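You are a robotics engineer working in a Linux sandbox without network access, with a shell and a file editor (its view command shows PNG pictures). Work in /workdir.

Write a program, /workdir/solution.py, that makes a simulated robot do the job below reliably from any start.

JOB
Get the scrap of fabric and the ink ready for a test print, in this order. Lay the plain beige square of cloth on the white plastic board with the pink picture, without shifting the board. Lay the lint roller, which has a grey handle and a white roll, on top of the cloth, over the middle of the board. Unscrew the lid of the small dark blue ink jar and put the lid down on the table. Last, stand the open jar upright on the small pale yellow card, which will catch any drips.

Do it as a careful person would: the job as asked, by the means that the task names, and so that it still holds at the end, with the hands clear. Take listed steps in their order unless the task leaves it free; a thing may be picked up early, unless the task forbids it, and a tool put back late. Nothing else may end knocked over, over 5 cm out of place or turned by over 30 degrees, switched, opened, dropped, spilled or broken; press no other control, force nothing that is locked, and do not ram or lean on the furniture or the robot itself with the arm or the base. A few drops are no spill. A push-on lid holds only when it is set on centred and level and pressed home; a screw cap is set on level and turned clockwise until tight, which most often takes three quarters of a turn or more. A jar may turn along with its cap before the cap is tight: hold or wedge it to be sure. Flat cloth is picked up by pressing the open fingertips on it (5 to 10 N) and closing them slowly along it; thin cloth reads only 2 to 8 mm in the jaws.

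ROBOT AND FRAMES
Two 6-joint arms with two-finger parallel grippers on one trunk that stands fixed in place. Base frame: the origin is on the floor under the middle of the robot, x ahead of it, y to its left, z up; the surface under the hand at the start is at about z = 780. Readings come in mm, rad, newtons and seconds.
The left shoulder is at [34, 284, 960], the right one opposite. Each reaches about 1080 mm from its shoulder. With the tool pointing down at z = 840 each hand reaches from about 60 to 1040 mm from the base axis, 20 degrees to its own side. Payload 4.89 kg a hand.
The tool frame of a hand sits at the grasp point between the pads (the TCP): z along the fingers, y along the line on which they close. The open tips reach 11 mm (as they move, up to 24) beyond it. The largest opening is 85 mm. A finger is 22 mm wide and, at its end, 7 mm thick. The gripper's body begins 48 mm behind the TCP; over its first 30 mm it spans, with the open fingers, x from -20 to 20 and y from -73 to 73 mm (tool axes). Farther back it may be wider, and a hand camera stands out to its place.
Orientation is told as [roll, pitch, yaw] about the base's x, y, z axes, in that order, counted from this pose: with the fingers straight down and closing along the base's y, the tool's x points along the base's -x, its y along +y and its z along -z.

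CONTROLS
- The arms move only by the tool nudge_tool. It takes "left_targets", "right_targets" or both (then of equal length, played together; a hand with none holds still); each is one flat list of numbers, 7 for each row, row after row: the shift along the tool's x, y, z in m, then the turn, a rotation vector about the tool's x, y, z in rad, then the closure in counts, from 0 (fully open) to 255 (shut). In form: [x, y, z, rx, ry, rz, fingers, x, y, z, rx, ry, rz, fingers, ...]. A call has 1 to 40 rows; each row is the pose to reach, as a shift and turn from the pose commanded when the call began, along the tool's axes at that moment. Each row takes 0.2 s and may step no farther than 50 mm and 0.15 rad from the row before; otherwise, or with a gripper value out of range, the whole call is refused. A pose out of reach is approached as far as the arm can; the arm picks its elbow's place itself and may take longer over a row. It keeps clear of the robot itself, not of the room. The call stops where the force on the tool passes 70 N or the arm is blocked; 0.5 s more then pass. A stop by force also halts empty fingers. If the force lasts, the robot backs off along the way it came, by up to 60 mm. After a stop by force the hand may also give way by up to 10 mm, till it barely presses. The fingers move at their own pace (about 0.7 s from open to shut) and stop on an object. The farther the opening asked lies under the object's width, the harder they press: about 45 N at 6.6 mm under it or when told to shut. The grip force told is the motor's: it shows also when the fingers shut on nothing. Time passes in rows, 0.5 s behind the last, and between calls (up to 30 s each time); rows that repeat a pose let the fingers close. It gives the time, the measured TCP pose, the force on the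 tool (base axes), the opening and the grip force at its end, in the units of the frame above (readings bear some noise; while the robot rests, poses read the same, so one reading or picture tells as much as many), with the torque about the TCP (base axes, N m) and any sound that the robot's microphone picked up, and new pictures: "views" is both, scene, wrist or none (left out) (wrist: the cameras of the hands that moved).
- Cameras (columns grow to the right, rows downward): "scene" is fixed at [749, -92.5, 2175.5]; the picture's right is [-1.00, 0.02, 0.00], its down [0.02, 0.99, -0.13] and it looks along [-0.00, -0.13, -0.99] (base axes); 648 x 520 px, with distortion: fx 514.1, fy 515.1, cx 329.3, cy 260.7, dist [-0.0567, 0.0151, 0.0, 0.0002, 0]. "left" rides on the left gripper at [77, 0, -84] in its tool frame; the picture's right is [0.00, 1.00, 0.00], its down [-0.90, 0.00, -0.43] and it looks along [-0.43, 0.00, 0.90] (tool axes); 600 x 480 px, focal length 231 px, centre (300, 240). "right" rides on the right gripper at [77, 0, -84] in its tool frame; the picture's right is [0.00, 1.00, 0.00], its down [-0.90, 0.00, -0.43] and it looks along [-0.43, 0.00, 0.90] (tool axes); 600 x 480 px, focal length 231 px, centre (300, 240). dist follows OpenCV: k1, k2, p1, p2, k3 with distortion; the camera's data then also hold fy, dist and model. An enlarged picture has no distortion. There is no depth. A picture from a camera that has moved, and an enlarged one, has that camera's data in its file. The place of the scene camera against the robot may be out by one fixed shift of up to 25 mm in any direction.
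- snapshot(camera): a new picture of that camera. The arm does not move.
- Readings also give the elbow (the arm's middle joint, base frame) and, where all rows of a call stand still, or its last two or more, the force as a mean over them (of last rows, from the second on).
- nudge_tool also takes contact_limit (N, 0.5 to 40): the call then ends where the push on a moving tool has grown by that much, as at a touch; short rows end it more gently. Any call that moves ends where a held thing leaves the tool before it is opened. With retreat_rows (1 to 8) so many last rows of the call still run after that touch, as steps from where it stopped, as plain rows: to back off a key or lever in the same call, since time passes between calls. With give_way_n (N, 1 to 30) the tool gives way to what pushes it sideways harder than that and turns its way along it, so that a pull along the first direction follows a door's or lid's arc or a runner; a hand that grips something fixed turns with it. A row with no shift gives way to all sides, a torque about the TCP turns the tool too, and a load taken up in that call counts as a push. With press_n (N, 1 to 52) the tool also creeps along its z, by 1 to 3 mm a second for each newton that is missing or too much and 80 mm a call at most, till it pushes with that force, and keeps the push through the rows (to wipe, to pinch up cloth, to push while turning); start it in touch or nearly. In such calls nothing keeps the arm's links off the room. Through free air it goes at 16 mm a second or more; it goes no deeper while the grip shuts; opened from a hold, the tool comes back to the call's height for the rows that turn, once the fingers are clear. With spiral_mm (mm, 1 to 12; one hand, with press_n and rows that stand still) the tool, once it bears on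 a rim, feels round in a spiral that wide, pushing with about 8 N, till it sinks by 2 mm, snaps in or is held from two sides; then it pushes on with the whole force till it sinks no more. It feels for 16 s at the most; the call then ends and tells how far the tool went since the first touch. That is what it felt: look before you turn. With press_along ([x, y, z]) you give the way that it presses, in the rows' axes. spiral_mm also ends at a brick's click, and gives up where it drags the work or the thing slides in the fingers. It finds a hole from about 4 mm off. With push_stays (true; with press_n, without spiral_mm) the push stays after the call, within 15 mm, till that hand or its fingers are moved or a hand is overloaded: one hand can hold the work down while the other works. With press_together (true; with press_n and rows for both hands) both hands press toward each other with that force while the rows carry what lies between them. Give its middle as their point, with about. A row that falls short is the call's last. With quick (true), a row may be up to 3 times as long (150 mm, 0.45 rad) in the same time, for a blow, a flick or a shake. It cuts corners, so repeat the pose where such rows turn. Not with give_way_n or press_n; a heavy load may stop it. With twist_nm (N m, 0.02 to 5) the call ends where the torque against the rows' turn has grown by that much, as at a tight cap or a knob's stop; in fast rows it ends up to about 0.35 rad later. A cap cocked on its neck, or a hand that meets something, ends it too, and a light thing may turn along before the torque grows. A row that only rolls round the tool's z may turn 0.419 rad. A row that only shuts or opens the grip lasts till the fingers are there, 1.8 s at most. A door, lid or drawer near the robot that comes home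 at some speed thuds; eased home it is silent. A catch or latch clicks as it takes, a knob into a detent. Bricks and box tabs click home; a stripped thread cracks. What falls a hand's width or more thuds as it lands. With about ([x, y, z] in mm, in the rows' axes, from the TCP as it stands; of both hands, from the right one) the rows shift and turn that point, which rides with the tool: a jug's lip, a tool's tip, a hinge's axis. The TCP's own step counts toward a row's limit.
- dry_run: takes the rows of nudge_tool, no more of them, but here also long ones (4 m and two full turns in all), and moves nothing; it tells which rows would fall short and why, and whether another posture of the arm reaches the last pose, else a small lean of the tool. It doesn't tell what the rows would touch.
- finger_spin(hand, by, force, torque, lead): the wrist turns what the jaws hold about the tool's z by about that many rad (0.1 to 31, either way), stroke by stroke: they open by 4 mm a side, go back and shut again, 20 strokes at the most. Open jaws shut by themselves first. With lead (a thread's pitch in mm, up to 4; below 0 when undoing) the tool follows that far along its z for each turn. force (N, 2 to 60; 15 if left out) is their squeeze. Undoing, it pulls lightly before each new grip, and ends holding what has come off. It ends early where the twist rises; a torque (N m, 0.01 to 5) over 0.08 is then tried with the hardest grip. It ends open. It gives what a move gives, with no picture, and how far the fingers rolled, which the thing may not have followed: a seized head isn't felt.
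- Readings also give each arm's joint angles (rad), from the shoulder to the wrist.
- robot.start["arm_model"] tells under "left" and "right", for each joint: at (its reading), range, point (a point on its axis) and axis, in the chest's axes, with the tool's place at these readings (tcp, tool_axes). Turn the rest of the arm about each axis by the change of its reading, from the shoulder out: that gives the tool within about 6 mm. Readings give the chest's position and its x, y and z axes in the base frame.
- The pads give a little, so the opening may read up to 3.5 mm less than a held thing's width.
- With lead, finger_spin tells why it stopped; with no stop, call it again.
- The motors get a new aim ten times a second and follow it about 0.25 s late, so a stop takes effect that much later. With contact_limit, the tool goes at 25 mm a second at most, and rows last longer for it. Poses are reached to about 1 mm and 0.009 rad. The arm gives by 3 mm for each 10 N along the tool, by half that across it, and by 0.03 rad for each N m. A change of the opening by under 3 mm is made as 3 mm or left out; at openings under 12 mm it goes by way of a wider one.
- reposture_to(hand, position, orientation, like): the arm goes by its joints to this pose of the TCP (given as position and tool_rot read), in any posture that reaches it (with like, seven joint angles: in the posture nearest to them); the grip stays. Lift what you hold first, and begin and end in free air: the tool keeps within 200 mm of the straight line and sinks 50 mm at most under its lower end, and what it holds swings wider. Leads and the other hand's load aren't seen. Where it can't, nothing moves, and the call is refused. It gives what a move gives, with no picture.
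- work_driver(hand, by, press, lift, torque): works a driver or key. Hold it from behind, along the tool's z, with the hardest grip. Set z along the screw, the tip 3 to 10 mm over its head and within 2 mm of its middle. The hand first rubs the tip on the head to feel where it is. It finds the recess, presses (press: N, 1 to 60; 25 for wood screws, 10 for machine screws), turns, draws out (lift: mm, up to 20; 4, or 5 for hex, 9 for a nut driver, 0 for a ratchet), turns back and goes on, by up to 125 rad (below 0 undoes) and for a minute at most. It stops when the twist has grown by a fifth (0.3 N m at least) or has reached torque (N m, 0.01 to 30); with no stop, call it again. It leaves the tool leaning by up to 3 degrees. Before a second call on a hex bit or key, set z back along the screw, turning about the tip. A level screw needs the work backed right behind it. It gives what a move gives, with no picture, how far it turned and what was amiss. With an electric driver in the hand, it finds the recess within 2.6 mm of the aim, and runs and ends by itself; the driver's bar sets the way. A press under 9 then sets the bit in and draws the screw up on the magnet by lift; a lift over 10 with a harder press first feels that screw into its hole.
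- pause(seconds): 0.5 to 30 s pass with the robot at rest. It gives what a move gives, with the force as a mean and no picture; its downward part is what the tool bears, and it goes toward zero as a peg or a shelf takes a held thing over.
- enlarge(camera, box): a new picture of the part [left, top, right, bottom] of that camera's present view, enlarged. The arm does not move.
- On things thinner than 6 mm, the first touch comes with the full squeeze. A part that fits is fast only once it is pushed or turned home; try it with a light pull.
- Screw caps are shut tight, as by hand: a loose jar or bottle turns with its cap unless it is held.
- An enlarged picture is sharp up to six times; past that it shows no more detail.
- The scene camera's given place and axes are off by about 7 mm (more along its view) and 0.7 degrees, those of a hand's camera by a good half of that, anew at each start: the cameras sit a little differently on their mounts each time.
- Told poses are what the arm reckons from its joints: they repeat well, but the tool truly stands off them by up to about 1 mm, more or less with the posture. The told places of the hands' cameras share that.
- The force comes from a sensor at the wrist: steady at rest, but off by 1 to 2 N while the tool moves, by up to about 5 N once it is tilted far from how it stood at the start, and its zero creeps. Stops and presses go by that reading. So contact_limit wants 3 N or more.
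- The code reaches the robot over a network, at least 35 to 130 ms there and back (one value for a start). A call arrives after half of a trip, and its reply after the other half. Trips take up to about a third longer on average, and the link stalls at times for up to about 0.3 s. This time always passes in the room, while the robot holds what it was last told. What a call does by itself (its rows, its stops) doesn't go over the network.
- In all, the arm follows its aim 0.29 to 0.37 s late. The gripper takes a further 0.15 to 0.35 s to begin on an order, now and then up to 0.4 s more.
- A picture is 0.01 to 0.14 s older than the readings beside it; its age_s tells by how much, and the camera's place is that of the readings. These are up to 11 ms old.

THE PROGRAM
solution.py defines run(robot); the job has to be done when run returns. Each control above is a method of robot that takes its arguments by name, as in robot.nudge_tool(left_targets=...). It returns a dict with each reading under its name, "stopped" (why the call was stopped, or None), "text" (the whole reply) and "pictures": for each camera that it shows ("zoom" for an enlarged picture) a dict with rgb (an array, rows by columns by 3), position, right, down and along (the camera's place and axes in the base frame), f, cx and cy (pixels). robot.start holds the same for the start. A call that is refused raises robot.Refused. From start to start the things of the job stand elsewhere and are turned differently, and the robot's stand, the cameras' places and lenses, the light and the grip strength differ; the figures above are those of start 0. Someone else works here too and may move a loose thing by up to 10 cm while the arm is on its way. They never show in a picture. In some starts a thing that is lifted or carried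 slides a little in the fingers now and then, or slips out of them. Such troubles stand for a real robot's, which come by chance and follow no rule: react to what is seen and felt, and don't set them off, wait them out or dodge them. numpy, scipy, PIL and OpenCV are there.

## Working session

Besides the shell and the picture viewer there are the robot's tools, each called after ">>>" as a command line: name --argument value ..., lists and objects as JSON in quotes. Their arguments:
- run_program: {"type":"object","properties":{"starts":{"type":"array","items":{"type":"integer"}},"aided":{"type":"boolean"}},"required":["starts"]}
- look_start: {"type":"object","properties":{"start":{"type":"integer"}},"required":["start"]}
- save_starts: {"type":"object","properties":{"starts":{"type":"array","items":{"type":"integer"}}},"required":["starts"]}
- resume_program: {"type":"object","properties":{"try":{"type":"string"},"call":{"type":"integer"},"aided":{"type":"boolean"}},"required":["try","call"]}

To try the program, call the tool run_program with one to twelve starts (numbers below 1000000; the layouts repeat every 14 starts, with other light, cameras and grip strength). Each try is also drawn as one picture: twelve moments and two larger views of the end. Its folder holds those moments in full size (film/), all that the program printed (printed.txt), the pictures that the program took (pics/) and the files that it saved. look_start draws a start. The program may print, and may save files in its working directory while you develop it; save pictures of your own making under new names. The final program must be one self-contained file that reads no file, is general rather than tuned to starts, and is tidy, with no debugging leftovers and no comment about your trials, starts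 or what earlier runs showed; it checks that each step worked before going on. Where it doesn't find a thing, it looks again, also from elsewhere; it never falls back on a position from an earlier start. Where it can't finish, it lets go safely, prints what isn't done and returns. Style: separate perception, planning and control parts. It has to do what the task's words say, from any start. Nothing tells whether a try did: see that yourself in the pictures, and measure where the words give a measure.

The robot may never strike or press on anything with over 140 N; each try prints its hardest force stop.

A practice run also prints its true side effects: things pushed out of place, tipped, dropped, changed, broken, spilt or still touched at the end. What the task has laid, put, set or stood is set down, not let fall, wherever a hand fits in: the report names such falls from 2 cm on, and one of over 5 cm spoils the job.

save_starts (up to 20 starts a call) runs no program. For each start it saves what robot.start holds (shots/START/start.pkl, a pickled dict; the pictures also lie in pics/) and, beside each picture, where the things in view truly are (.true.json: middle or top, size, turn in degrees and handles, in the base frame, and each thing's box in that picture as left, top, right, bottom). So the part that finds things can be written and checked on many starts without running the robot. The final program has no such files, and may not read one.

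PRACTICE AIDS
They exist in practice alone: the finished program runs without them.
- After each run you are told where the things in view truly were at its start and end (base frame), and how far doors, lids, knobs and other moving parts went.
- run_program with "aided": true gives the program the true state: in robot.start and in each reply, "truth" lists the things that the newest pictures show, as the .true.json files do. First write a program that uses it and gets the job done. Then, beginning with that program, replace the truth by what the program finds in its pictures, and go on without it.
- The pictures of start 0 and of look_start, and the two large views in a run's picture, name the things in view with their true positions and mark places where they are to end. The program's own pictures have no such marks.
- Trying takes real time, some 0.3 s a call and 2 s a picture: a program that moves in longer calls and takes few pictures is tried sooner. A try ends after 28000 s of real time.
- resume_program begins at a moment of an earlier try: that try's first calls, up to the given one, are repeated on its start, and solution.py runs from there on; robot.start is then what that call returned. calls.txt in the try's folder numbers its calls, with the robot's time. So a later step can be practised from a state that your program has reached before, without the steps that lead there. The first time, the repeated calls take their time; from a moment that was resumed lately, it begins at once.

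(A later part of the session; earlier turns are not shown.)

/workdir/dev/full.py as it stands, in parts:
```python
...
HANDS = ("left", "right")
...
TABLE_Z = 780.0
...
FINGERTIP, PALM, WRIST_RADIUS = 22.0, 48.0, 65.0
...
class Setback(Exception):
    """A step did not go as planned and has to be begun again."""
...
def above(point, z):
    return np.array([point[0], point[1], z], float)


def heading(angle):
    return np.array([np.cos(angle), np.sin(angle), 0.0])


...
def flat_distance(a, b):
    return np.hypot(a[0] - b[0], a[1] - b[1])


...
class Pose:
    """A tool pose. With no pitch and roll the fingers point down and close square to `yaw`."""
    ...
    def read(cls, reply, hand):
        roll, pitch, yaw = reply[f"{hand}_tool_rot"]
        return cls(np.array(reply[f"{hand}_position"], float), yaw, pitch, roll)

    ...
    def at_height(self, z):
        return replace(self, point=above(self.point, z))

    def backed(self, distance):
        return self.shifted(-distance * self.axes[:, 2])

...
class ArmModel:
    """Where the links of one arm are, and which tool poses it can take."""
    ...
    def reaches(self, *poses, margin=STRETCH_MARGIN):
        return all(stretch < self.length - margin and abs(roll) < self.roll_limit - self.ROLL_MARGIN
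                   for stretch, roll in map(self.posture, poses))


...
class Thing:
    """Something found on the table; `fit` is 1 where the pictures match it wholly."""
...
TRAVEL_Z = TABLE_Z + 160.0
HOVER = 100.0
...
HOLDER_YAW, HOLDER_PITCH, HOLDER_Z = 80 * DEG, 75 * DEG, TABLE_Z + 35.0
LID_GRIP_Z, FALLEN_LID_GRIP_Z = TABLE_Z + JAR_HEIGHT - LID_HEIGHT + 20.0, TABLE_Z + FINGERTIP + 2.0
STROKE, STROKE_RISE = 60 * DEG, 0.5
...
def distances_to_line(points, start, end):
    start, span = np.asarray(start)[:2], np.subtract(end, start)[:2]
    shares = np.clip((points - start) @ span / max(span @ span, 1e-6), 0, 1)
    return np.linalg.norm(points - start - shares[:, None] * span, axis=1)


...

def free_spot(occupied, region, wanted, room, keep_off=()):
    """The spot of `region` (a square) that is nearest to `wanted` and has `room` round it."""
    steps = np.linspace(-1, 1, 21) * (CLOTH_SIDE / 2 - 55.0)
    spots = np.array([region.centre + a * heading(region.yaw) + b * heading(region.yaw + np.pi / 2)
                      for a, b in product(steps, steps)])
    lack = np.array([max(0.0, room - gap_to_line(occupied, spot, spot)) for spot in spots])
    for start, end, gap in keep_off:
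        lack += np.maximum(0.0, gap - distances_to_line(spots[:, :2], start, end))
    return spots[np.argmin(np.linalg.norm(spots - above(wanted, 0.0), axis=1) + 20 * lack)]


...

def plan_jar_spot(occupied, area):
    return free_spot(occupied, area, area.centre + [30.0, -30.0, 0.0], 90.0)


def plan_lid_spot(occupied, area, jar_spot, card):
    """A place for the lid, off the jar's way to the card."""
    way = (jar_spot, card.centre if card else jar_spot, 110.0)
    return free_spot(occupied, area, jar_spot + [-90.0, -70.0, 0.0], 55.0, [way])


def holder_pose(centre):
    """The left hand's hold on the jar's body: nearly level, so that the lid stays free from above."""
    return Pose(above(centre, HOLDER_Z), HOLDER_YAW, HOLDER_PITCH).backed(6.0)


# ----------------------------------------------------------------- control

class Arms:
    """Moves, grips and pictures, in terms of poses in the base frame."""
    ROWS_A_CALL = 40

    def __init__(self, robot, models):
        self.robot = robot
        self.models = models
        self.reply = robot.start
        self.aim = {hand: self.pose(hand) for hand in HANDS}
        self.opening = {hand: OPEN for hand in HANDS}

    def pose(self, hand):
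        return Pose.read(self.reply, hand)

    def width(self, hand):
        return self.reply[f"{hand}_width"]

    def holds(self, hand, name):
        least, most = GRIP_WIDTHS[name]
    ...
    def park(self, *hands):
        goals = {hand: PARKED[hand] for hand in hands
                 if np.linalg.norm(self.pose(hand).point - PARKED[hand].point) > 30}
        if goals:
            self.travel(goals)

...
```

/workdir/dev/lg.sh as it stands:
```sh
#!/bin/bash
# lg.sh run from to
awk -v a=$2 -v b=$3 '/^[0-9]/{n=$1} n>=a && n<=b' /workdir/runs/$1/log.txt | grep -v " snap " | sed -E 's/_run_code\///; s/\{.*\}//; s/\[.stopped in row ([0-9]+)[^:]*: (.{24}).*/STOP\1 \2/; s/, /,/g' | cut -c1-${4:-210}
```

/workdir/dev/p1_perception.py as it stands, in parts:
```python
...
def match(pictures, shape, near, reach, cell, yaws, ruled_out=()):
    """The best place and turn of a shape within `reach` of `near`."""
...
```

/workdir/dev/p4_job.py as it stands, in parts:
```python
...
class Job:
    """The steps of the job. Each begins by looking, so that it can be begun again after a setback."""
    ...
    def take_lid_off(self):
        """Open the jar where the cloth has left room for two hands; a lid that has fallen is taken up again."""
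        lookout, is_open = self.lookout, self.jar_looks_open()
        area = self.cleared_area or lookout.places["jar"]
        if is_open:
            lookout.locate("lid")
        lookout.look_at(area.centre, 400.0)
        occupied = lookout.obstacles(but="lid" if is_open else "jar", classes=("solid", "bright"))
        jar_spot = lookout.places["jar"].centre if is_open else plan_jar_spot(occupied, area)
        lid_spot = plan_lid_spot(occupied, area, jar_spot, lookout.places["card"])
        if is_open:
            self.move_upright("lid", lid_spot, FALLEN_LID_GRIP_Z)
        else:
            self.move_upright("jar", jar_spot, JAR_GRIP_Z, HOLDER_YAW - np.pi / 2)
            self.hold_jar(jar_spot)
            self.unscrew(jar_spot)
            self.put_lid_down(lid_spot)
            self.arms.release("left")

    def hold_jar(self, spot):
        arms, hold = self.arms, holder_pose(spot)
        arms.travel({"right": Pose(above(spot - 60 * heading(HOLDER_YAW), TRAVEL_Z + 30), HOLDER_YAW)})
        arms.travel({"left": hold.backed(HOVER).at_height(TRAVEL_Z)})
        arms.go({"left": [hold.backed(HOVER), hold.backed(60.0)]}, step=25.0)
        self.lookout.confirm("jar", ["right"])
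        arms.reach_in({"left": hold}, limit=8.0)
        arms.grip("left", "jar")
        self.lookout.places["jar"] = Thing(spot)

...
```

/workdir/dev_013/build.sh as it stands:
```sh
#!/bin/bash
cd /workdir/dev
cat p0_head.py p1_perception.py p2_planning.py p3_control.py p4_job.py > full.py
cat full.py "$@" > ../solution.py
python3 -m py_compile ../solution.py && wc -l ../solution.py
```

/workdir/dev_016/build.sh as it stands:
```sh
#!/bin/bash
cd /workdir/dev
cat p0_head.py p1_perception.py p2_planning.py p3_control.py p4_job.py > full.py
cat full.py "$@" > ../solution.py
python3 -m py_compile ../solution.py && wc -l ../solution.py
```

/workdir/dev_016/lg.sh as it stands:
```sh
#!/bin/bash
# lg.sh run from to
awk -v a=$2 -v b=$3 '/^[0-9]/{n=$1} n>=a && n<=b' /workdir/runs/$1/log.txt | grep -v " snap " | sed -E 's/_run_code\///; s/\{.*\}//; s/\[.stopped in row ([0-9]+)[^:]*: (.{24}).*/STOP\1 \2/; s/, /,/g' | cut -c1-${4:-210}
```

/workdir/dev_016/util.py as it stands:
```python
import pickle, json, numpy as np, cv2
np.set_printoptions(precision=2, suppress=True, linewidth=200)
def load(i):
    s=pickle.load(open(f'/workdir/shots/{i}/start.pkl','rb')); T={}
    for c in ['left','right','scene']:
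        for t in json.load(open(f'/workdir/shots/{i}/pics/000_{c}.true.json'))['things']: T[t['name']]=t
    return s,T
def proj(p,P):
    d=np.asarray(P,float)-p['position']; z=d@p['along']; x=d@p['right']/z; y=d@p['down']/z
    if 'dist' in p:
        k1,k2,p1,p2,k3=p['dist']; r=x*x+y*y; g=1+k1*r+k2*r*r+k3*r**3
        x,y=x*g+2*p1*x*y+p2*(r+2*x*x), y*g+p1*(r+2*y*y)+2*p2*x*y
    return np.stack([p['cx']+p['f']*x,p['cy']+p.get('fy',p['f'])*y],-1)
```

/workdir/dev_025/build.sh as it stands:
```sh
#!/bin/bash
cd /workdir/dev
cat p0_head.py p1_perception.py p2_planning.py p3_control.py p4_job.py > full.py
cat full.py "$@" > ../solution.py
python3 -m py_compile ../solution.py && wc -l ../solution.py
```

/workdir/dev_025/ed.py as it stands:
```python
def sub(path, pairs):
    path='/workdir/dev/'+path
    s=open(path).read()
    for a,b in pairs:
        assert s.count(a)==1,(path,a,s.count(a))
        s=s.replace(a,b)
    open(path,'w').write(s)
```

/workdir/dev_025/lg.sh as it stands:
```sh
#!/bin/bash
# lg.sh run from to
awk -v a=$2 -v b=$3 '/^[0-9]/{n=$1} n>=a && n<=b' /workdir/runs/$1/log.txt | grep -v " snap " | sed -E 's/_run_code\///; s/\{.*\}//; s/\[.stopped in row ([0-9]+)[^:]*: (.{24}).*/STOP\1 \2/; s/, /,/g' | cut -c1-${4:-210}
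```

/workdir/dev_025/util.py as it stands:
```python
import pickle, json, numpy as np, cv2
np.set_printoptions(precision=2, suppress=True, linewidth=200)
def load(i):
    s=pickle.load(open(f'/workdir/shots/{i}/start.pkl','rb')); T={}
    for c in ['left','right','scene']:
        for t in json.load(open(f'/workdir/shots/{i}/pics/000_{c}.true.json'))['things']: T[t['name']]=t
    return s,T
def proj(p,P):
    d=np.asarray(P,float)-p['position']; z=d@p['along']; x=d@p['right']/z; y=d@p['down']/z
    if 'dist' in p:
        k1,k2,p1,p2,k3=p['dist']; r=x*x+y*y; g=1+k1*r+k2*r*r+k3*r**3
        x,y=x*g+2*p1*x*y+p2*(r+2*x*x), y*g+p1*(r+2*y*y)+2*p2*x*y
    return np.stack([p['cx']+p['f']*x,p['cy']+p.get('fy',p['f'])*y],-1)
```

```bash
cd /workdir/dev; cat > /tmp/h.py <<'EOF'
import sys; sys.path.insert(0,'/workdir/dev')
exec(open('/workdir/dev/full.py').read())
from util import load
for i in range(14):
  s,T=load(i); M={h:ArmModel(s,h) for h in HANDS}
  c=T.get('calico square',{}).get('centre'); print(i,c,T['ink jar']['centre'],T['swatch card']['centre'],T['plastic board']['centre'])
for y in range(500,-150,-50):
  row=''
  for x in range(350,950,50):
    spot=np.array([x,y,0.]); hold=holder_pose(spot)
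    a=M['left'].reaches(hold,hold.backed(HOVER),hold.backed(HOVER).at_height(TRAVEL_Z))
    b=M['right'].reaches(Pose(above(spot,LID_GRIP_Z),HOLDER_YAW-STROKE/2),Pose(above(spot,LID_GRIP_Z),HOLDER_YAW+STROKE/2),Pose(above(spot,TRAVEL_Z),HOLDER_YAW-STROKE/2))
    c=M['right'].reaches(Pose(above(spot - 60 * heading(HOLDER_YAW), TRAVEL_Z + 30), HOLDER_YAW))
    row+=' '+('L' if a else '.')+('R' if b else '.')+('V' if c else '.')
  print('%5d'%y,row)
EOF
python3 /tmp/h.py
```

```text
0 [551.0, 159.0, 781.0] [794.0, 4.0, 819.0] [835.0, 167.0, 781.0] [565.0, -284.0, 781.0]
1 [501.0, 159.0, 781.0] [717.0, -31.0, 819.0] [816.0, 129.0, 781.0] [569.0, -303.0, 781.0]
2 [451.0, 159.0, 781.0] [694.0, 0.0, 819.0] [695.0, 333.0, 781.0] [464.0, -223.0, 781.0]
3 [551.0, 259.0, 781.0] [760.0, 69.0, 819.0] [823.0, 220.0, 781.0] [560.0, -162.0, 781.0]
4 [501.0, 209.0, 781.0] [744.0, 34.0, 819.0] [798.0, 212.0, 781.0] [559.0, -300.0, 781.0]
5 [551.0, 209.0, 781.0] [794.0, 67.0, 819.0] [792.0, 289.0, 781.0] [634.0, -143.0, 781.0]
6 [551.0, 159.0, 781.0] [794.0, 24.0, 819.0] [787.0, 291.0, 781.0] [560.0, -225.0, 781.0]
7 [501.0, 159.0, 781.0] [744.0, 22.0, 819.0] [749.0, 320.0, 781.0] [605.0, -266.0, 781.0]
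8 [451.0, 159.0, 781.0] [694.0, -5.0, 819.0] [714.0, 209.0, 781.0] [471.0, -210.0, 781.0]
9 [551.0, 159.0, 781.0] [794.0, -7.0, 819.0] [799.0, 212.0, 781.0] [531.0, -236.0, 781.0]
10 [501.0, 209.0, 781.0] [722.0, 19.0, 819.0] [797.0, 174.0, 781.0] [527.0, -254.0, 781.0]
11 [451.0, 209.0, 781.0] [672.0, 19.0, 819.0] [738.0, 181.0, 781.0] [512.0, -191.0, 781.0]
12 [501.0, 209.0, 781.0] [744.0, 55.0, 819.0] [767.0, 198.0, 781.0] [556.0, -256.0, 781.0]
13 [551.0, 209.0, 781.0] [794.0, 61.0, 819.0] [862.0, 262.0, 781.0] [663.0, -283.0, 781.0]
  500  L.. L.. L.. L.. L.. L.. L.. L.. ... ... ... ...
  450  L.V L.. L.. L.. L.. L.. L.. L.. L.. ... ... ...
  400  LRV L.V L.V L.V L.. L.. L.. L.. L.. ... ... ...
  350  LRV LRV LRV L.V L.V L.. L.. L.. L.. L.. ... ...
  300  LRV LRV LRV LRV LRV L.V L.. L.. L.. L.. ... ...
  250  LRV LRV LRV LRV LRV LRV L.V L.. L.. L.. ... ...
  200  LRV LRV LRV LRV LRV LRV LRV L.V L.. L.. L.. ...
  150  LRV LRV LRV LRV LRV LRV LRV LRV L.V L.. L.. ...
  100  LRV LRV LRV LRV LRV LRV LRV LRV LRV L.V L.. ...
   50  LRV LRV LRV LRV LRV LRV LRV LRV LRV LRV L.. ...
    0  LRV LRV LRV LRV LRV LRV LRV LRV LRV LRV L.V ...
  -50  LRV LRV LRV LRV LRV LRV LRV LRV LRV LRV LRV ...
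 -100  LRV LRV LRV LRV LRV LRV LRV LRV LRV LRV LRV ..V
```

```bash
cd /workdir/dev; python3 - <<'EOF'
from ed import sub
sub('p2_planning.py',[('''def free_spot(occupied, region, wanted, room, keep_off=()):
    """The spot of `region` (a square) that is nearest to `wanted` and has `room` round it."""
''','''def free_spot(occupied, region, wanted, room, in_reach, keep_off=()):
    """The spot of `region` (a square) that is nearest to `wanted`, has `room` round it and is in reach."""
'''),('''    return spots[np.argmin(np.linalg.norm(spots - above(wanted, 0.0), axis=1) + 20 * lack)]
''','''    for spot in spots[np.argsort(np.linalg.norm(spots - above(wanted, 0.0), axis=1) + 20 * lack)]:
        if in_reach(spot):
            return spot
    raise Setback("no free spot is in reach")
'''),('''def plan_jar_spot(occupied, area):
    return free_spot(occupied, area, area.centre + [30.0, -30.0, 0.0], 90.0)


def plan_lid_spot(occupied, area, jar_spot, card):
    """A place for the lid, off the jar's way to the card."""
    way = (jar_spot, card.centre if card else jar_spot, 110.0)
    return free_spot(occupied, area, jar_spot + [-90.0, -70.0, 0.0], 55.0, [way])


def holder_pose(centre):
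    """The left hand's hold on the jar's body: nearly level, so that the lid stays free from above."""
    return Pose(above(centre, HOLDER_Z), HOLDER_YAW, HOLDER_PITCH).backed(6.0)
''','''def holder_pose(centre):
    """The left hand's hold on the jar's body: nearly level, so that the lid stays free from above."""
    return Pose(above(centre, HOLDER_Z), HOLDER_YAW, HOLDER_PITCH).backed(6.0)


def turner_reaches(models, spot):
    """Whether the right hand can go through a whole stroke of unscrewing over this spot."""
    ends = product((TABLE_Z + FINGERTIP, TRAVEL_Z), (HOLDER_YAW - STROKE / 2, HOLDER_YAW + STROKE / 2))
    return models["right"].reaches(*(Pose(above(spot, z), yaw) for z, yaw in ends), margin=25.0)


def plan_jar_spot(models, occupied, area):
    """A place at which the left hand can hold the jar while the right one turns the lid."""
    def in_reach(spot):
        hold = holder_pose(spot)
        return models["left"].reaches(hold, hold.backed(HOVER).at_height(TRAVEL_Z)) and turner_reaches(models, spot)
    return free_spot(occupied, area, area.centre + [30.0, -30.0, 0.0], 90.0, in_reach)


def plan_lid_spot(models, occupied, area, jar_spot, card):
    """A place for the lid, off the jar's way to the card."""
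    way = (jar_spot, card.centre if card else jar_spot, 110.0)
    wanted = jar_spot + [-90.0, -70.0, 0.0]
    return free_spot(occupied, area, wanted, 55.0, lambda spot: turner_reaches(models, spot), [way])
''')])
sub('p4_job.py',[('plan_jar_spot(occupied, area)','plan_jar_spot(self.models, occupied, area)'),
('plan_lid_spot(occupied, area,','plan_lid_spot(self.models, occupied, area,'),
('''        arms, hold = self.arms, holder_pose(spot)
''','''        arms, hold = self.arms, holder_pose(spot)
        arms.park("left")
''')])
EOF
./build.sh dbg.py; awk 'length>120' full.py
cat > /tmp/h.py <<'EOF'
import sys; sys.path.insert(0,'/workdir/dev')
exec(open('/workdir/dev/full.py').read())
from util import load
none=np.zeros((0,2))
for i in (0,2,3,13):
  s,T=load(i); M={h:ArmModel(s,h) for h in HANDS}
  c=above(T['calico square']['centre'],0); card=Thing(above(T['swatch card']['centre'],0))
  for d in ([0,0,0],[100,0,0],[70,70,0],[0,100,0],[0,-100,0],[70,-70,0]):
    area=Thing(c+d); j=plan_jar_spot(M,none,area); l=plan_lid_spot(M,none,area,j,card)
    print(i,d,j[:2].round(),l[:2].round(),round(flat_distance(j,l)),round(distances_to_line(l[None,:2],j,card.centre)[0]))
EOF
python3 /tmp/h.py; grep -n -B6 "find jar.*None" ../runs/029_start499999/log.txt | cut -c1-200 | head -30;  grep -A1 "hold_jar\|snap right confirm" ../runs/029_start499999/log.txt | grep "find jar" | head
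```

```text
1360 ../solution.py
0 [0, 0, 0] [580. 130.] [493.  62.] 110 110
0 [100, 0, 0] [680. 130.] [593.  62.] 110 110
0 [70, 70, 0] [650. 200.] [563. 132.] 110 110
0 [0, 100, 0] [580. 230.] [493. 162.] 110 110
0 [0, -100, 0] [580.  30.] [493. -38.] 110 110
0 [70, -70, 0] [650.  60.] [563.  -8.] 110 110
2 [0, 0, 0] [480. 130.] [393.  62.] 110 110
2 [100, 0, 0] [580. 130.] [493.  62.] 110 110
2 [70, 70, 0] [550. 200.] [463. 132.] 110 110
2 [0, 100, 0] [480. 230.] [393. 162.] 110 110
2 [0, -100, 0] [480.  30.] [393. -38.] 110 110
2 [70, -70, 0] [550.  60.] [463.  -8.] 110 110
3 [0, 0, 0] [580. 230.] [493. 162.] 110 110
3 [100, 0, 0] [661. 201.] [554. 162.] 113 113
3 [70, 70, 0] [611. 252.] [524. 310.] 104 104
3 [0, 100, 0] [561. 291.] [454. 262.] 110 110
3 [0, -100, 0] [580. 130.] [493.  62.] 110 110
3 [70, -70, 0] [650. 160.] [563.  92.] 110 110
13 [0, 0, 0] [580. 180.] [493. 112.] 110 110
13 [100, 0, 0] [680. 180.] [593. 112.] 110 110
13 [70, 70, 0] [631. 231.] [524. 182.] 117 117
13 [0, 100, 0] [580. 270.] [483. 212.] 113 113
13 [0, -100, 0] [580.  80.] [493.  12.] 110 110
13 [70, -70, 0] [650. 110.] [563.  42.] 110 110
1-1 t=101.7 overview/park/travel  |r [400.5, -681.4, 1020.1] rpy[0, 0, 0] F[0.4, 0.0, 0.6] w85.3 g0.0 
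2-2 snap scene overview/take/picture
3-      find cloth ['scene'] ([555.5, -148.5], -3.2, 0.93, 0.86) ('TRUE', [558.0, -169.0, 783.0], None, None, 1.0)
4-      find board ['scene'] ([563.2, -140.8], -0.8, 0.93, 0.31) ('TRUE', [560.0, -162.0, 781.0], -91.0, 0, None)
5-      find roller ['scene'] ([1176.2, -105.8], 155.8, 0.81, 1.0) ('TRUE', [1171.0, -123.0, 806.0], 155.0, 0, None)
6:      find jar ['scene'] ([767.2, 86.5], 0.0, 0.82, 1.0) ('TRUE', [760.0, 69.0, 819.0], -90.0, 0, None)
--
51-      find board ['right'] ([553.8, -166.2], -0.8, 0.9, 0.3) ('TRUE', [560.0, -162.0, 781.0], -91.0, 0, None)
52-37 t=204.0 _close_look/look_at/travel  |r [599.4, -147.9, 1014.1] rpy[0, 0, 27] F[-0.2, -0.4, 0.4] w85.3 g0.1 
53-38 snap right look_at/take/picture
54-      find roller ['right'] ([546.6, -170.1], 150.8, 0.83, 1.0) ('TRUE', [555.0, -169.0, 808.0], 151.0, 25, None)
55-39 t=208.3 _close_look/look_at/travel  |r [773.1, 90.3, 998.6] rpy[0, -10, 35] F[-0.7, -0.7, 0.5] w85.3 g0.1 
56-40 snap right look_at/take/picture
57:      find jar ['right'] ([754.7, 64.7], 0.0, 0.82, 1.0) ('TRUE', [760.0, 69.0, 819.0], -90.0, 0, None)
58-41 t=210.8 take_lid_off/look_at/travel  |r [739.2, 53.1, 1095.7] rpy[0, -10, 35] F[0.2, 0.0, -0.2] w85.3 g0.1 
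59-42 snap right look_at/take/picture
60-43 t=215.8 approach/park/travel  |r [402.6, -680.2, 1015.0] rpy[0, 0, 0] F[-0.8, 0.6, 0.5] w85.3 g0.0 
61-44 t=220.5 pick_up/approach/travel  |l [753.7, 63.8, 931.2] rpy[0, 0, 0] F[0.0, 0.0, 0.8] w85.3 g0.1 
62-45 snap left confirm/take/picture
63:      find jar ['left'] ([757.0, 69.0], 0.0, 0.75, 1.0) ('TRUE', [760.0, 69.0, 819.0], -90.0, 0, None)
--
70-52 t=236.6 carry/release/set_jaws  |l [832.0, 35.6, 830.9] rpy[0, 0, -10] F[-0.3, -0.6, 0.8] w84.7 g0.0 
71-53 t=238.1 carry/release/withdraw  |l [832.2, 35.6, 930.5] rpy[0, 0, -10] F[-0.1, -0.6, 0.1] w84.7 g0.1 
72-54 t=242.6 take_lid_off/hold_jar/travel  |r [808.0, -44.9, 969.7] rpy[0, -1, 78] F[-2.2, -4.6, 1.0] w85.3 g0.1 ['right hand out of reach, approached as far as the arm can: row 19 (row 19: the arm w
73-55 t=247.4 look_at/park/travel  |r [397.2, -678.3, 1029.2] rpy[-1, 0, 0] F[-0.3, -0.6, 0.7] w85.3 g0.0 
74-56 t=248.9 _close_look/look_at/travel  |l [838.8, 32.0, 999.4] rpy[0, -10, -26] F[-0.7, -0.5, 0.3] w84.7 g0.1 
75-57 snap left look_at/take/picture
76:      find jar ['left'] ([828.5, 39.2], 0.0, 0.76, 1.0) ('TRUE', [835.0, 36.0, 819.0], -100.0, 0, None)
77-58 t=251.3 take_lid_off/look_at/travel  |l [810.2, 48.7, 1095.4] rpy[0, -10, -26] F[-0.1, -0.8, 0.3] w84.7 g0.1 
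78-59 snap left look_at/take/picture
      find jar ['right'] ([826.8, 36.9], 0.0, 0.66, 1.0) ('TRUE', [835.0, 36.0, 819.0], -100.0, 0, None)
      find jar ['right'] ([861.6, -12.4], 0.0, 0.6, 0.76) ('TRUE', [866.0, 8.0, 819.0], -110.0, 0, None)
      find jar ['right'] ([858.0, 8.7], 0.0, 0.65, 1.0) ('TRUE', [866.0, 8.0, 819.0], -110.0, 0, None)
      find jar ['right'] ([881.3, -68.7], 0.0, 0.56, 0.79) ('TRUE', [885.0, -46.0, 819.0], -121.0, 0, None)
      find jar ['right'] ([876.6, -46.7], 0.0, 0.67, 1.0) ('TRUE', [885.0, -46.0, 819.0], -121.0, 0, None)
      find jar ['right'] ([906.2, -99.3], 0.0, 0.72, 1.0) ('TRUE', [915.0, -100.0, 819.0], -136.0, 0, None)
      find jar ['right'] ([907.2, -163.0], 0.0, 0.73, 1.0) ('TRUE', [916.0, -163.0, 819.0], -145.0, 0, None)
      find jar ['right'] ([927.5, -166.6], 0.0, 0.71, 1.0) ('TRUE', [936.0, -167.0, 819.0], -155.0, 0, None)
      find jar ['right'] ([947.2, -161.9], 0.0, 0.7, 1.0) ('TRUE', [956.0, -162.0, 819.0], -165.0, 0, None)
      find jar ['right'] ([919.3, -175.8], 0.0, 0.72, 1.0) ('TRUE', [928.0, -176.0, 819.0], -174.0, 0, None)
```

```bash
cd /workdir/dev; grep -n "carry/release/withdraw" ../runs/028_start499999/log.txt | cut -c1-100; cat > t_area.py <<'EOF'

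import copy
_init = Job.__init__
def _i(self, robot):
    _init(self, robot); self.cleared_area = Thing(np.array([621., 329., 0.])); self.set_down.add('roller')
Job.__init__ = _i
_pu = plan_upright
def plan_upright(models, *a, **k):
    r = copy.copy(models['right']); r.reaches = lambda *p, **k: False
    return _pu({**models, 'right': r}, *a, **k)
EOF
./build.sh dbg.py t_area.py
```

```text
58:43 t=116.6 carry/release/withdraw  |r [444.2, -110.5, 891.9] rpy[0, 42, 153] F[0.0, 0.1, 1.6] w75
82:63 t=172.4 carry/release/withdraw  |r [575.6, 230.1, 930.0] rpy[0, 0, -10] F[-0.3, 0.0, 0.7] w85.
138:114 t=294.4 carry/release/withdraw  |l [818.7, 220.8, 935.5] rpy[0, 0, 0] F[-0.4, -0.2, 0.1] w84
1370 ../solution.py
```

>>> resume_program --try "028_start499999" --call 43 --aided true

```text
start 499999: the program ran to its end; ended at 363 s after 109 calls; force stops 0; side effects: none; picture: runs/031_start499999/film.png
truly, at the start (base frame, mm): calico square middle [551.0, 259.0, 781.0], its own corners [[396.0, 418.0, 781.0], [394.0, 115.0, 781.0], [697.0, 106.0, 781.0], [699.0, 409.0, 781.0]], 100% lying open; plastic board middle [560.0, -162.0, 781.0], turned -91.0 degrees; lint roller middle [1072.0, -136.0, 806.0], turned 153.0 degrees; ink jar middle [760.0, 69.0, 819.0], turned -90.0 degrees; side table top [854.0, -111.0, 780.0], turned -90.0 degrees; swatch card middle [823.0, 220.0, 781.0], turned -119.0 degrees; ink jar lid middle [760.0, 69.0, 854.0], turned -90.0 degrees; mixing cup middle [916.0, 380.0, 828.0], turned -90.0 degrees
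truly, at the end (base frame, mm): calico square middle [551.0, -171.0, 783.0], its own corners [[400.0, -11.0, 782.0], [396.0, -313.0, 782.0], [670.0, -320.0, 782.0], [704.0, -30.0, 782.0]], 100% lying open; plastic board middle [560.0, -162.0, 781.0], turned -91.0 degrees; lint roller middle [556.0, -165.0, 808.0], turned 153.0 degrees; ink jar middle [823.0, 223.0, 820.0], turned -104.0 degrees; side table top [854.0, -111.0, 780.0], turned -90.0 degrees; swatch card middle [823.0, 220.0, 781.0], turned -119.0 degrees; stained rag middle [686.0, -597.0, 788.0], its own corners [[508.0, -538.0, 781.0], [603.0, -758.0, 781.0], [863.0, -640.0, 781.0], [757.0, -429.0, 782.0]], 71% lying open; ink jar lid middle [529.0, 304.0, 787.0], turned -171.0 degrees
Setback (stand the jar on the card): the jar slipped
The job is done.
```

```bash
cd /workdir; dev/lg.sh 031_start499999 10 32 200; echo ...; dev/lg.sh 031_start499999 58 110 200; grep -c "hardest\|leant" runs/031_start499999/log.txt
```

```text
10 t=144.8 _close_look/look_at/travel  |r [773.1,89.5,998.9] rpy[0,-10,36] F[0.3,0.1,0.7] w85.3 g0.1 
      find jar ['right'] ([754.2,64.8],0.0,0.82,1.0) ('TRUE',[760.0,69.0,819.0],-90.0,0,None)
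12 t=150.9 look_at/park/travel  |r [398.0,-678.8,1017.0] rpy[0,0,0] F[0.1,-0.4,-0.3] w85.3 g0.0 
13 t=154.4 take_lid_off/look_at/travel  |l [655.8,323.3,1094.3] rpy[0,0,-9] F[-0.2,0.1,0.7] w85.3 g0.1 
15 t=158.3 pick_up/approach/travel  |l [753.5,64.3,930.3] rpy[0,0,0] F[-0.1,-0.4,0.6] w85.3 g0.1 
      find jar ['left'] ([757.3,69.3],0.0,0.75,1.0) ('TRUE',[760.0,69.0,819.0],-90.0,0,None)
17 t=159.4 take_lid_off/move_upright/pick_up  |l [757.5,69.6,899.6] rpy[0,0,0] F[0.1,-0.6,0.0] w85.3 g0.1 
18 t=162.9 move_upright/pick_up/reach_in  |l [757.6,69.1,830.1] rpy[0,0,0] F[-0.2,-0.3,0.7] w85.3 g0.1 
19 t=165.0 pick_up/grip/set_jaws  |l [757.5,69.1,830.4] rpy[0,0,0] F[-0.3,-0.2,0.5] w61.5 g46.4 
20 t=166.3 take_lid_off/move_upright/carry  |l [757.5,69.5,848.2] rpy[0,0,0] F[0.0,-0.1,-1.9] w61.5 g47.1 
21 t=176.6 take_lid_off/move_upright/carry  |l [612.0,251.9,848.4] rpy[0,0,-10] F[0.1,-0.4,-1.6] w60.9 g42.4 
22 t=178.9 move_upright/carry/touch_down  |l [611.2,251.7,832.5] rpy[0,0,-10] F[0.0,0.2,-1.5] w60.9 g42.4 STOP9 the force on the tool ch
23 t=180.8 carry/release/set_jaws  |l [611.4,251.7,832.9] rpy[0,0,-10] F[0.2,-0.2,0.6] w85.3 g0.1 
24 t=182.3 carry/release/withdraw  |l [611.7,251.8,932.3] rpy[0,0,-10] F[-0.1,-0.3,0.1] w85.3 g0.0 
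25 t=185.8 hold_jar/park/travel  |l [399.9,599.3,1019.5] rpy[0,0,0] F[0.6,-0.3,0.5] w85.3 g0.1 
26 t=191.7 take_lid_off/hold_jar/travel  |r [600.2,193.2,969.7] rpy[0,0,80] F[0.0,-0.4,0.7] w85.3 g0.1 
27 t=197.6 take_lid_off/hold_jar/travel  |l [628.2,352.9,940.0] rpy[1,75,81] F[-1.1,-1.6,0.3] w85.3 g0.1 
28 t=199.5 work_through/take_lid_off/hold_jar  |l [622.6,314.2,831.5] rpy[0,75,80] F[-0.2,-1.7,0.4] w85.3 g0.1 
      find jar ['right'] ([613.0,245.2],0.0,0.71,0.51) ('TRUE',[613.0,252.0,819.0],-110.0,0,None)
30 t=203.2 take_lid_off/hold_jar/reach_in  |l [612.4,257.6,816.8] rpy[0,75,80] F[-0.2,-1.6,0.2] w85.3 g0.1 
31 t=205.4 hold_jar/grip/set_jaws  |l [612.4,257.6,817.0] rpy[-1,75,80] F[-0.3,-1.7,0.2] w60.5 g46.5 
32 t=207.4 work_through/take_lid_off/unscrew  |r [612.0,251.4,890.9] rpy[0,0,50] F[-0.2,-0.4,0.2] w67.3 g0.0 
...
58 t=261.6 take_lid_off/release/set_jaws  |l [613.1,258.4,818.7] rpy[-25,79,55] F[-8.4,-2.0,15.8] w84.3 g0.1 
59 t=263.7 take_lid_off/release/withdraw  |l [631.5,356.2,828.8] rpy[-50,80,30] F[-0.6,-2.9,0.7] w84.3 g0.1 
60 t=269.6 look_at/park/travel  |r [400.6,-679.9,1018.2] rpy[0,0,0] F[-0.2,0.1,-0.1] w85.3 g0.2 
61 t=275.9 _close_look/look_at/travel  |l [655.0,238.9,995.1] rpy[0,0,-17] F[-0.3,0.0,0.3] w84.3 g0.1 
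      find jar ['left'] ([611.5,254.6],0.0,0.87,1.0) ('TRUE',[614.0,252.0,819.0],-112.0,0,None)
63 t=278.4 _close_look/look_at/travel  |l [871.1,234.0,1032.2] rpy[0,0,-13] F[-0.1,0.0,0.1] w84.3 g0.0 
      find card ['left'] ([818.1,221.6],61.6,0.96,1.0) ('TRUE',[823.0,220.0,781.0],-119.0,0,None)
65 t=281.3 _close_look/look_at/travel  |l [655.7,240.2,993.8] rpy[0,0,-17] F[0.3,0.0,0.7] w84.3 g0.0 
      find jar ['left'] ([611.3,254.4],0.0,0.87,1.0) ('TRUE',[614.0,252.0,819.0],-112.0,0,None)
67 t=283.8 pick_up/approach/travel  |l [610.3,253.8,930.2] rpy[0,0,0] F[0.4,-0.5,0.4] w84.3 g0.0 
      find jar ['left'] ([606.0,253.1],0.0,0.82,1.0) ('TRUE',[614.0,252.0,819.0],-112.0,0,None)
69 t=284.8 stand_jar_on_card/move_upright/pick_up  |l [606.5,253.2,900.4] rpy[0,0,0] F[-0.1,0.1,0.6] w84.3 g0.1 
70 t=288.4 move_upright/pick_up/reach_in  |l [606.8,253.0,829.5] rpy[0,0,0] F[-0.2,-0.6,0.7] w84.3 g0.1 
71 t=290.5 pick_up/grip/set_jaws  |l [606.7,252.9,829.6] rpy[0,0,0] F[-0.2,-0.4,0.5] w61.2 g46.2 
72 t=291.8 stand_jar_on_card/move_upright/carry  |l [606.5,252.9,848.2] rpy[0,0,0] F[-0.3,-0.4,0.9] w58.1 g26.3 
73 t=293.3 work_through/let_go/set_jaws  |l [606.7,253.0,851.2] rpy[0,-1,0] F[-0.3,0.4,7.4] w55.1 g44.5 
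74 t=294.4 work_through/let_go/touch_down  |l [606.9,253.2,853.1] rpy[0,-1,0] F[0.7,0.0,5.1] w53.7 g37.8 STOP3 the force on the tool ch
75 t=297.1 let_go/release/set_jaws  |l [607.0,253.2,853.7] rpy[0,0,0] F[-0.1,-0.5,0.7] w77.9 g0.1 
76 t=298.6 let_go/release/withdraw  |l [606.3,253.1,951.9] rpy[0,0,0] F[-0.4,0.0,0.0] w77.9 g0.1 
77 t=301.3 _close_look/look_at/travel  |l [858.4,211.9,1034.2] rpy[0,0,-14] F[-0.6,-0.2,0.3] w84.7 g0.0 
      find card ['left'] ([818.2,221.7],61.6,0.96,1.0) ('TRUE',[823.0,220.0,781.0],-119.0,0,None)
79 t=304.0 _close_look/look_at/travel  |l [649.0,240.2,994.2] rpy[0,0,-17] F[0.0,-0.5,0.8] w85.3 g0.0 
      find jar ['left'] ([612.1,255.5],0.0,0.86,1.0) ('TRUE',[614.0,254.0,819.0],-106.0,0,None)
81 t=306.5 pick_up/approach/travel  |l [612.5,255.5,930.2] rpy[0,0,0] F[-0.3,-0.5,0.8] w85.3 g0.0 
      find jar ['left'] ([607.2,254.5],0.0,0.82,1.0) ('TRUE',[614.0,254.0,819.0],-106.0,0,None)
83 t=307.5 stand_jar_on_card/move_upright/pick_up  |l [607.3,254.3,899.6] rpy[0,0,0] F[-0.2,-0.3,1.0] w85.3 g0.1 
84 t=310.9 move_upright/pick_up/reach_in  |l [607.6,254.4,830.3] rpy[0,0,0] F[-0.1,-0.2,0.9] w84.7 g0.1 
85 t=313.1 pick_up/grip/set_jaws  |l [607.6,254.4,830.4] rpy[0,0,0] F[-0.3,-0.2,0.8] w59.8 g46.5 
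86 t=314.4 stand_jar_on_card/move_upright/carry  |l [607.8,254.7,848.0] rpy[0,0,0] F[-0.3,-0.2,-1.9] w59.8 g46.9 
87 t=323.8 stand_jar_on_card/move_upright/carry  |l [817.3,222.2,848.6] rpy[0,0,0] F[-0.4,-0.5,-1.7] w59.5 g46.7 
88 t=326.0 move_upright/carry/touch_down  |l [817.6,222.5,835.5] rpy[0,0,0] F[-0.3,-0.5,-1.3] w59.5 g46.3 STOP8 the force on the tool ch
89 t=327.9 carry/release/set_jaws  |l [817.8,222.5,835.8] rpy[0,0,0] F[-0.1,-0.5,0.6] w83.6 g0.1 
90 t=329.4 carry/release/withdraw  |l [817.4,222.1,935.3] rpy[0,0,0] F[-0.2,-0.4,-0.2] w83.6 g0.0 
91 t=331.7 _close_look/look_at/travel  |l [858.4,210.6,1034.4] rpy[0,0,-15] F[-0.5,-0.6,0.1] w83.6 g0.2 
      find card ['left'] ([818.3,221.8],61.6,0.89,0.46) ('TRUE',[823.0,220.0,781.0],-119.0,0,None)
93 t=332.9 _close_look/look_at/travel  |l [861.0,211.0,995.1] rpy[0,0,-15] F[0.0,-0.2,0.7] w83.6 g0.1 
      find jar ['left'] ([818.1,225.6],0.0,0.83,1.0) ('TRUE',[823.0,223.0,820.0],-104.0,0,None)
95 t=337.9 look_at/park/travel  |l [399.2,598.8,1017.4] rpy[0,0,0] F[0.0,-0.4,0.4] w83.6 g0.2 
96 t=342.6 _close_look/look_at/travel  |r [577.8,-153.4,1162.6] rpy[0,0,27] F[-0.2,-0.8,0.2] w85.3 g0.1 
      find board ['right'] ([554.7,-167.3],-0.8,0.9,0.31) ('TRUE',[560.0,-162.0,781.0],-91.0,0,None)
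      find cloth ['right'] ([538.5,-173.5],-1.8,0.73,0.72) ('TRUE',[551.0,-171.0,783.0],None,None,1.0)
      find board ['right'] ([553.8,-166.2],-0.8,0.9,0.31) ('TRUE',[560.0,-162.0,781.0],-91.0,0,None)
100 t=345.4 _close_look/look_at/travel  |r [585.8,-146.4,1014.3] rpy[0,0,28] F[0.0,0.0,0.7] w85.3 g0.0 
      find roller ['right'] ([547.7,-166.9],152.6,0.84,1.0) ('TRUE',[556.0,-165.0,808.0],153.0,3,None)
102 t=351.0 look_at/park/travel  |r [400.9,-680.0,1017.2] rpy[0,0,0] F[-0.2,-0.6,0.5] w85.3 g0.1 
103 t=355.6 _close_look/look_at/travel  |l [861.3,213.3,994.4] rpy[0,0,-14] F[-0.4,-0.3,-0.1] w83.6 g0.1 
      find jar ['left'] ([818.2,224.9],0.0,0.83,1.0) ('TRUE',[823.0,223.0,820.0],-104.0,0,None)
105 t=356.8 _close_look/look_at/travel  |l [859.0,211.1,1033.2] rpy[0,0,-15] F[0.1,-0.2,0.2] w83.6 g0.1 
      find card ['left'] ([818.4,221.9],61.6,0.9,0.46) ('TRUE',[823.0,220.0,781.0],-119.0,0,None)
107 t=358.1 _close_look/look_at/travel  |l [862.4,214.0,995.6] rpy[0,0,-14] F[-0.2,-0.4,0.3] w83.6 g0.1 
      find jar ['left'] ([818.3,225.7],0.0,0.82,1.0) ('TRUE',[823.0,223.0,820.0],-104.0,0,None)
109 t=363.0 park/travel  |l [401.3,601.2,1020.2] rpy[0,0,0] F[-0.2,-0.1,0.6] w83.6 g0.1 
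0
```

```bash
cd /workdir; dev/lg.sh 031_start499999 32 59 200; python3 - <<'EOF'
import re,glob
for f in sorted(glob.glob('/workdir/runs/0[12]*/log.txt'))[-48:]+['/workdir/runs/030_start499999/log.txt']:
    for l in open(f):
        if 'take_lid_off/release/set_jaws' in l: print(f.split('/')[3], l.split('|')[1].strip()[:100])
EOF
```

```text
32 t=207.4 work_through/take_lid_off/unscrew  |r [612.0,251.4,890.9] rpy[0,0,50] F[-0.2,-0.4,0.2] w67.3 g0.0 
33 t=209.1 take_lid_off/unscrew/reach_in  |r [610.8,252.0,868.0] rpy[0,0,50] F[0.1,-0.1,0.3] w67.3 g0.0 
34 t=211.2 unscrew/grip/set_jaws  |r [610.6,252.1,868.3] rpy[0,0,50] F[0.1,0.1,0.3] w52.4 g46.3 
35 t=213.7 work_through/take_lid_off/unscrew  |r [610.8,252.0,868.9] rpy[0,0,110] F[0.7,-0.1,0.5] w52.4 g45.9 
36 t=215.2 take_lid_off/unscrew/set_jaws  |r [610.8,252.1,869.0] rpy[0,0,110] F[-0.1,0.0,0.2] w67.3 g0.1 
37 t=217.7 work_through/take_lid_off/unscrew  |r [611.2,252.3,867.5] rpy[0,0,50] F[-0.3,-0.5,-0.2] w67.3 g0.0 
38 t=219.7 unscrew/grip/set_jaws  |r [611.3,252.6,867.7] rpy[0,0,50] F[-1.1,-0.5,0.0] w51.7 g47.1 
39 t=222.2 work_through/take_lid_off/unscrew  |r [611.1,252.8,868.4] rpy[0,0,110] F[-1.2,-0.4,0.8] w51.7 g46.5 
40 t=223.7 take_lid_off/unscrew/set_jaws  |r [611.1,252.9,868.4] rpy[0,0,110] F[-0.2,-0.4,0.3] w66.3 g0.1 
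41 t=226.2 work_through/take_lid_off/unscrew  |r [611.2,252.7,867.7] rpy[0,0,50] F[-0.5,0.1,0.2] w66.3 g0.0 
42 t=227.7 unscrew/grip/set_jaws  |r [611.2,252.7,868.0] rpy[0,0,50] F[-0.3,-0.2,0.1] w52.4 g47.1 
43 t=230.2 work_through/take_lid_off/unscrew  |r [610.8,253.0,868.4] rpy[0,0,110] F[-1.0,-0.5,0.5] w52.4 g46.4 
44 t=231.8 take_lid_off/unscrew/set_jaws  |r [610.8,253.1,868.5] rpy[0,0,110] F[-0.2,-0.1,-0.1] w67.3 g0.1 
45 t=234.2 work_through/take_lid_off/unscrew  |r [610.6,253.1,868.5] rpy[0,0,50] F[-0.5,-0.2,0.1] w67.3 g0.0 
46 t=236.0 unscrew/grip/set_jaws  |r [610.8,252.9,868.7] rpy[0,0,50] F[-0.2,-0.4,2.4] w52.4 g46.4 
47 t=238.5 work_through/take_lid_off/unscrew  |r [610.6,252.8,869.1] rpy[0,0,110] F[-0.3,-0.5,-0.2] w52.4 g46.4 
48 t=240.0 take_lid_off/unscrew/set_jaws  |r [610.6,253.0,868.4] rpy[0,0,110] F[0.2,0.1,0.5] w67.3 g0.1 
49 t=242.5 work_through/take_lid_off/unscrew  |r [610.6,253.0,868.5] rpy[0,0,50] F[-0.4,0.1,0.7] w67.3 g0.0 
50 t=244.5 unscrew/grip/set_jaws  |r [610.9,252.8,868.7] rpy[0,0,50] F[-0.1,-0.5,0.5] w51.7 g46.4 
51 t=247.0 work_through/take_lid_off/unscrew  |r [610.9,252.9,869.3] rpy[0,0,110] F[-0.3,0.0,0.8] w51.7 g46.1 
52 t=249.5 take_lid_off/unscrew/lid_comes_away  |r [610.9,253.1,881.1] rpy[0,0,110] F[-0.5,0.2,1.0] w51.7 g46.4 
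53 t=250.6 work_through/take_lid_off/put_lid_down  |r [611.0,253.2,891.1] rpy[0,0,110] F[-0.3,-0.1,0.1] w51.7 g46.1 
54 t=253.8 work_through/take_lid_off/put_lid_down  |r [524.0,312.3,849.3] rpy[-3,-1,110] F[-10.6,-4.5,38.3] w51.7 g46.3 
55 t=254.9 take_lid_off/put_lid_down/touch_down  |r [524.0,312.7,848.0] rpy[-3,-1,110] F[-4.1,-1.4,3.2] w51.7 g46.3 STOP3 the force on the tool ch
56 t=258.2 put_lid_down/release/set_jaws  |r [523.4,312.3,849.5] rpy[-3,-1,110] F[-0.3,-2.9,5.0] w76.5 g0.4 
57 t=259.9 put_lid_down/release/withdraw  |r [518.9,309.0,950.3] rpy[-3,-1,110] F[-0.3,-0.3,-0.3] w76.5 g0.0 
58 t=261.6 take_lid_off/release/set_jaws  |l [613.1,258.4,818.7] rpy[-25,79,55] F[-8.4,-2.0,15.8] w84.3 g0.1 
59 t=263.7 take_lid_off/release/withdraw  |l [631.5,356.2,828.8] rpy[-50,80,30] F[-0.6,-2.9,0.7] w84.3 g0.1 
014_start14 l [584.9, 137.5, 817.4] rpy[-1, 75, 80] F[-0.6, 1.0, 2.6] w84.8 g0.1
014_start15 l [529.4, 134.0, 816.9] rpy[-1, 75, 80] F[-4.3, -1.1, -1.3] w84.7 g0.1
014_start16 l [481.7, 128.9, 816.5] rpy[0, 75, 80] F[0.1, -0.3, -2.6] w85.1 g0.0
014_start18 l [529.4, 192.6, 816.9] rpy[-1, 75, 79] F[0.6, 1.3, 1.0] w84.9 g0.1
014_start19 l [583.2, 180.7, 816.5] rpy[0, 75, 80] F[2.4, 0.5, -1.9] w85.2 g0.0
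014_start20 l [585.6, 131.0, 817.2] rpy[-1, 75, 79] F[0.9, -1.2, 0.4] w84.8 g0.1
014_start21 l [525.6, 132.0, 817.0] rpy[-1, 75, 79] F[-2.3, -0.1, -0.8] w84.8 g0.0
014_start22 l [486.7, 123.1, 815.3] rpy[0, 75, 80] F[-0.2, -1.0, 0.5] w84.7 g0.0
014_start23 l [576.8, 136.9, 816.7] rpy[0, 75, 80] F[0.2, 2.1, 1.6] w84.9 g0.0
014_start24 l [529.6, 187.1, 816.6] rpy[0, 75, 80] F[3.8, 1.0, -0.8] w85.2 g0.1
014_start25 l [475.6, 180.4, 817.3] rpy[2, 76, 82] F[0.4, -0.6, 1.3] w85.1 g0.0
014_start26 l [529.9, 176.7, 817.1] rpy[0, 75, 80] F[-1.0, -0.9, 0.2] w84.8 g0.2
015_start21 l [526.3, 131.9, 816.2] rpy[1, 75, 81] F[-2.3, -0.1, -0.9] w85.2 g0.0
015_start27 l [583.9, 180.6, 816.7] rpy[-1, 75, 80] F[-0.2, -0.7, 1.3] w84.5 g0.0
015_start28 l [577.3, 131.5, 816.7] rpy[-2, 75, 78] F[0.1, -1.3, -0.4] w84.7 g0.1
015_start29 l [527.8, 136.5, 817.3] rpy[0, 75, 80] F[2.0, -0.5, 1.6] w84.8 g0.0
015_start30 l [478.1, 136.7, 816.6] rpy[0, 75, 81] F[-0.3, 0.1, -1.3] w84.8 g0.0
015_start32 l [525.0, 189.8, 817.0] rpy[0, 75, 80] F[-1.8, -2.5, -0.1] w84.7 g0.1
015_start33 l [584.6, 181.5, 816.6] rpy[0, 74, 80] F[-1.0, 0.8, -4.1] w85.2 g0.1
015_start34 l [580.3, 135.9, 816.9] rpy[1, 75, 81] F[2.2, 0.9, -0.3] w85.3 g0.1
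015_start35 l [533.9, 129.8, 815.9] rpy[-1, 75, 79] F[-1.0, -1.6, -0.6] w85.0 g0.1
015_start36 l [483.1, 132.3, 817.1] rpy[0, 75, 80] F[-1.7, -1.3, 3.5] w84.7 g0.0
015_start37 l [575.1, 135.5, 817.8] rpy[0, 75, 80] F[0.2, 0.6, -3.0] w84.7 g0.1
015_start38 l [531.7, 185.1, 816.2] rpy[-1, 75, 79] F[-1.3, -1.1, 1.4] w85.2 g0.1
021_start499999 l [574.9, 239.7, 816.3] rpy[0, 75, 80] F[-0.6, -2.1, 0.4] w85.3 g0.1
025_start499999 l [730.7, 85.3, 818.0] rpy[1, 75, 81] F[-1.0, -2.3, 0.6] w83.3 g0.0 ['hardest press of base, trunk o
028_start499999 l [576.1, 236.0, 817.2] rpy[0, 75, 80] F[-0.5, -2.2, 0.5] w85.3 g0.0
```

```bash
cd /workdir/dev; diff /workdir/dev_016/p4_job.py p4_job.py | grep -n "cleared" ; grep -n "cleared_area" /workdir/dev_016/p4_job.py; grep -h "truly\|calico" ../runs/014_start1[4-9]/printed.txt | head -3; python3 - <<'EOF'
import re,glob
# when were things moved by someone else?
for f in sorted(glob.glob('/workdir/runs/0[12]*/log.txt')):
    last={}; prev=''
    for l in open(f):
        if l[0].isdigit() and ' snap ' not in l: prev=' '.join(l.split()[:3])
        m=re.match(r"\s+find (cloth|board|card) .*'TRUE', \[([-\d.]+), ([-\d.]+)",l)
        if m:
            p=(float(m[2]),float(m[3])); q=last.get(m[1])
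            if q and 25<((p[0]-q[0])**2+(p[1]-q[1])**2)**.5<130: print(f.split('/')[3],m[1],q,p,prev)
            last[m[1]]=p
EOF
```

```text
63:<         self.cleared_area = self.cleared_area or cloth
65:>         self.cleared_area = self.cleared_area or lookout.places["cloth"]
95:<         lookout, area = self.lookout, self.cleared_area
99:>         area = self.cleared_area or lookout.places["jar"]
112:        self.cleared_area = None
154:        self.cleared_area = self.cleared_area or cloth
288:        lookout, area = self.lookout, self.cleared_area
015_start28 card (835.0, 167.0) (870.0, 173.0) 133 t=306.1 _close_look/look_at/travel
```

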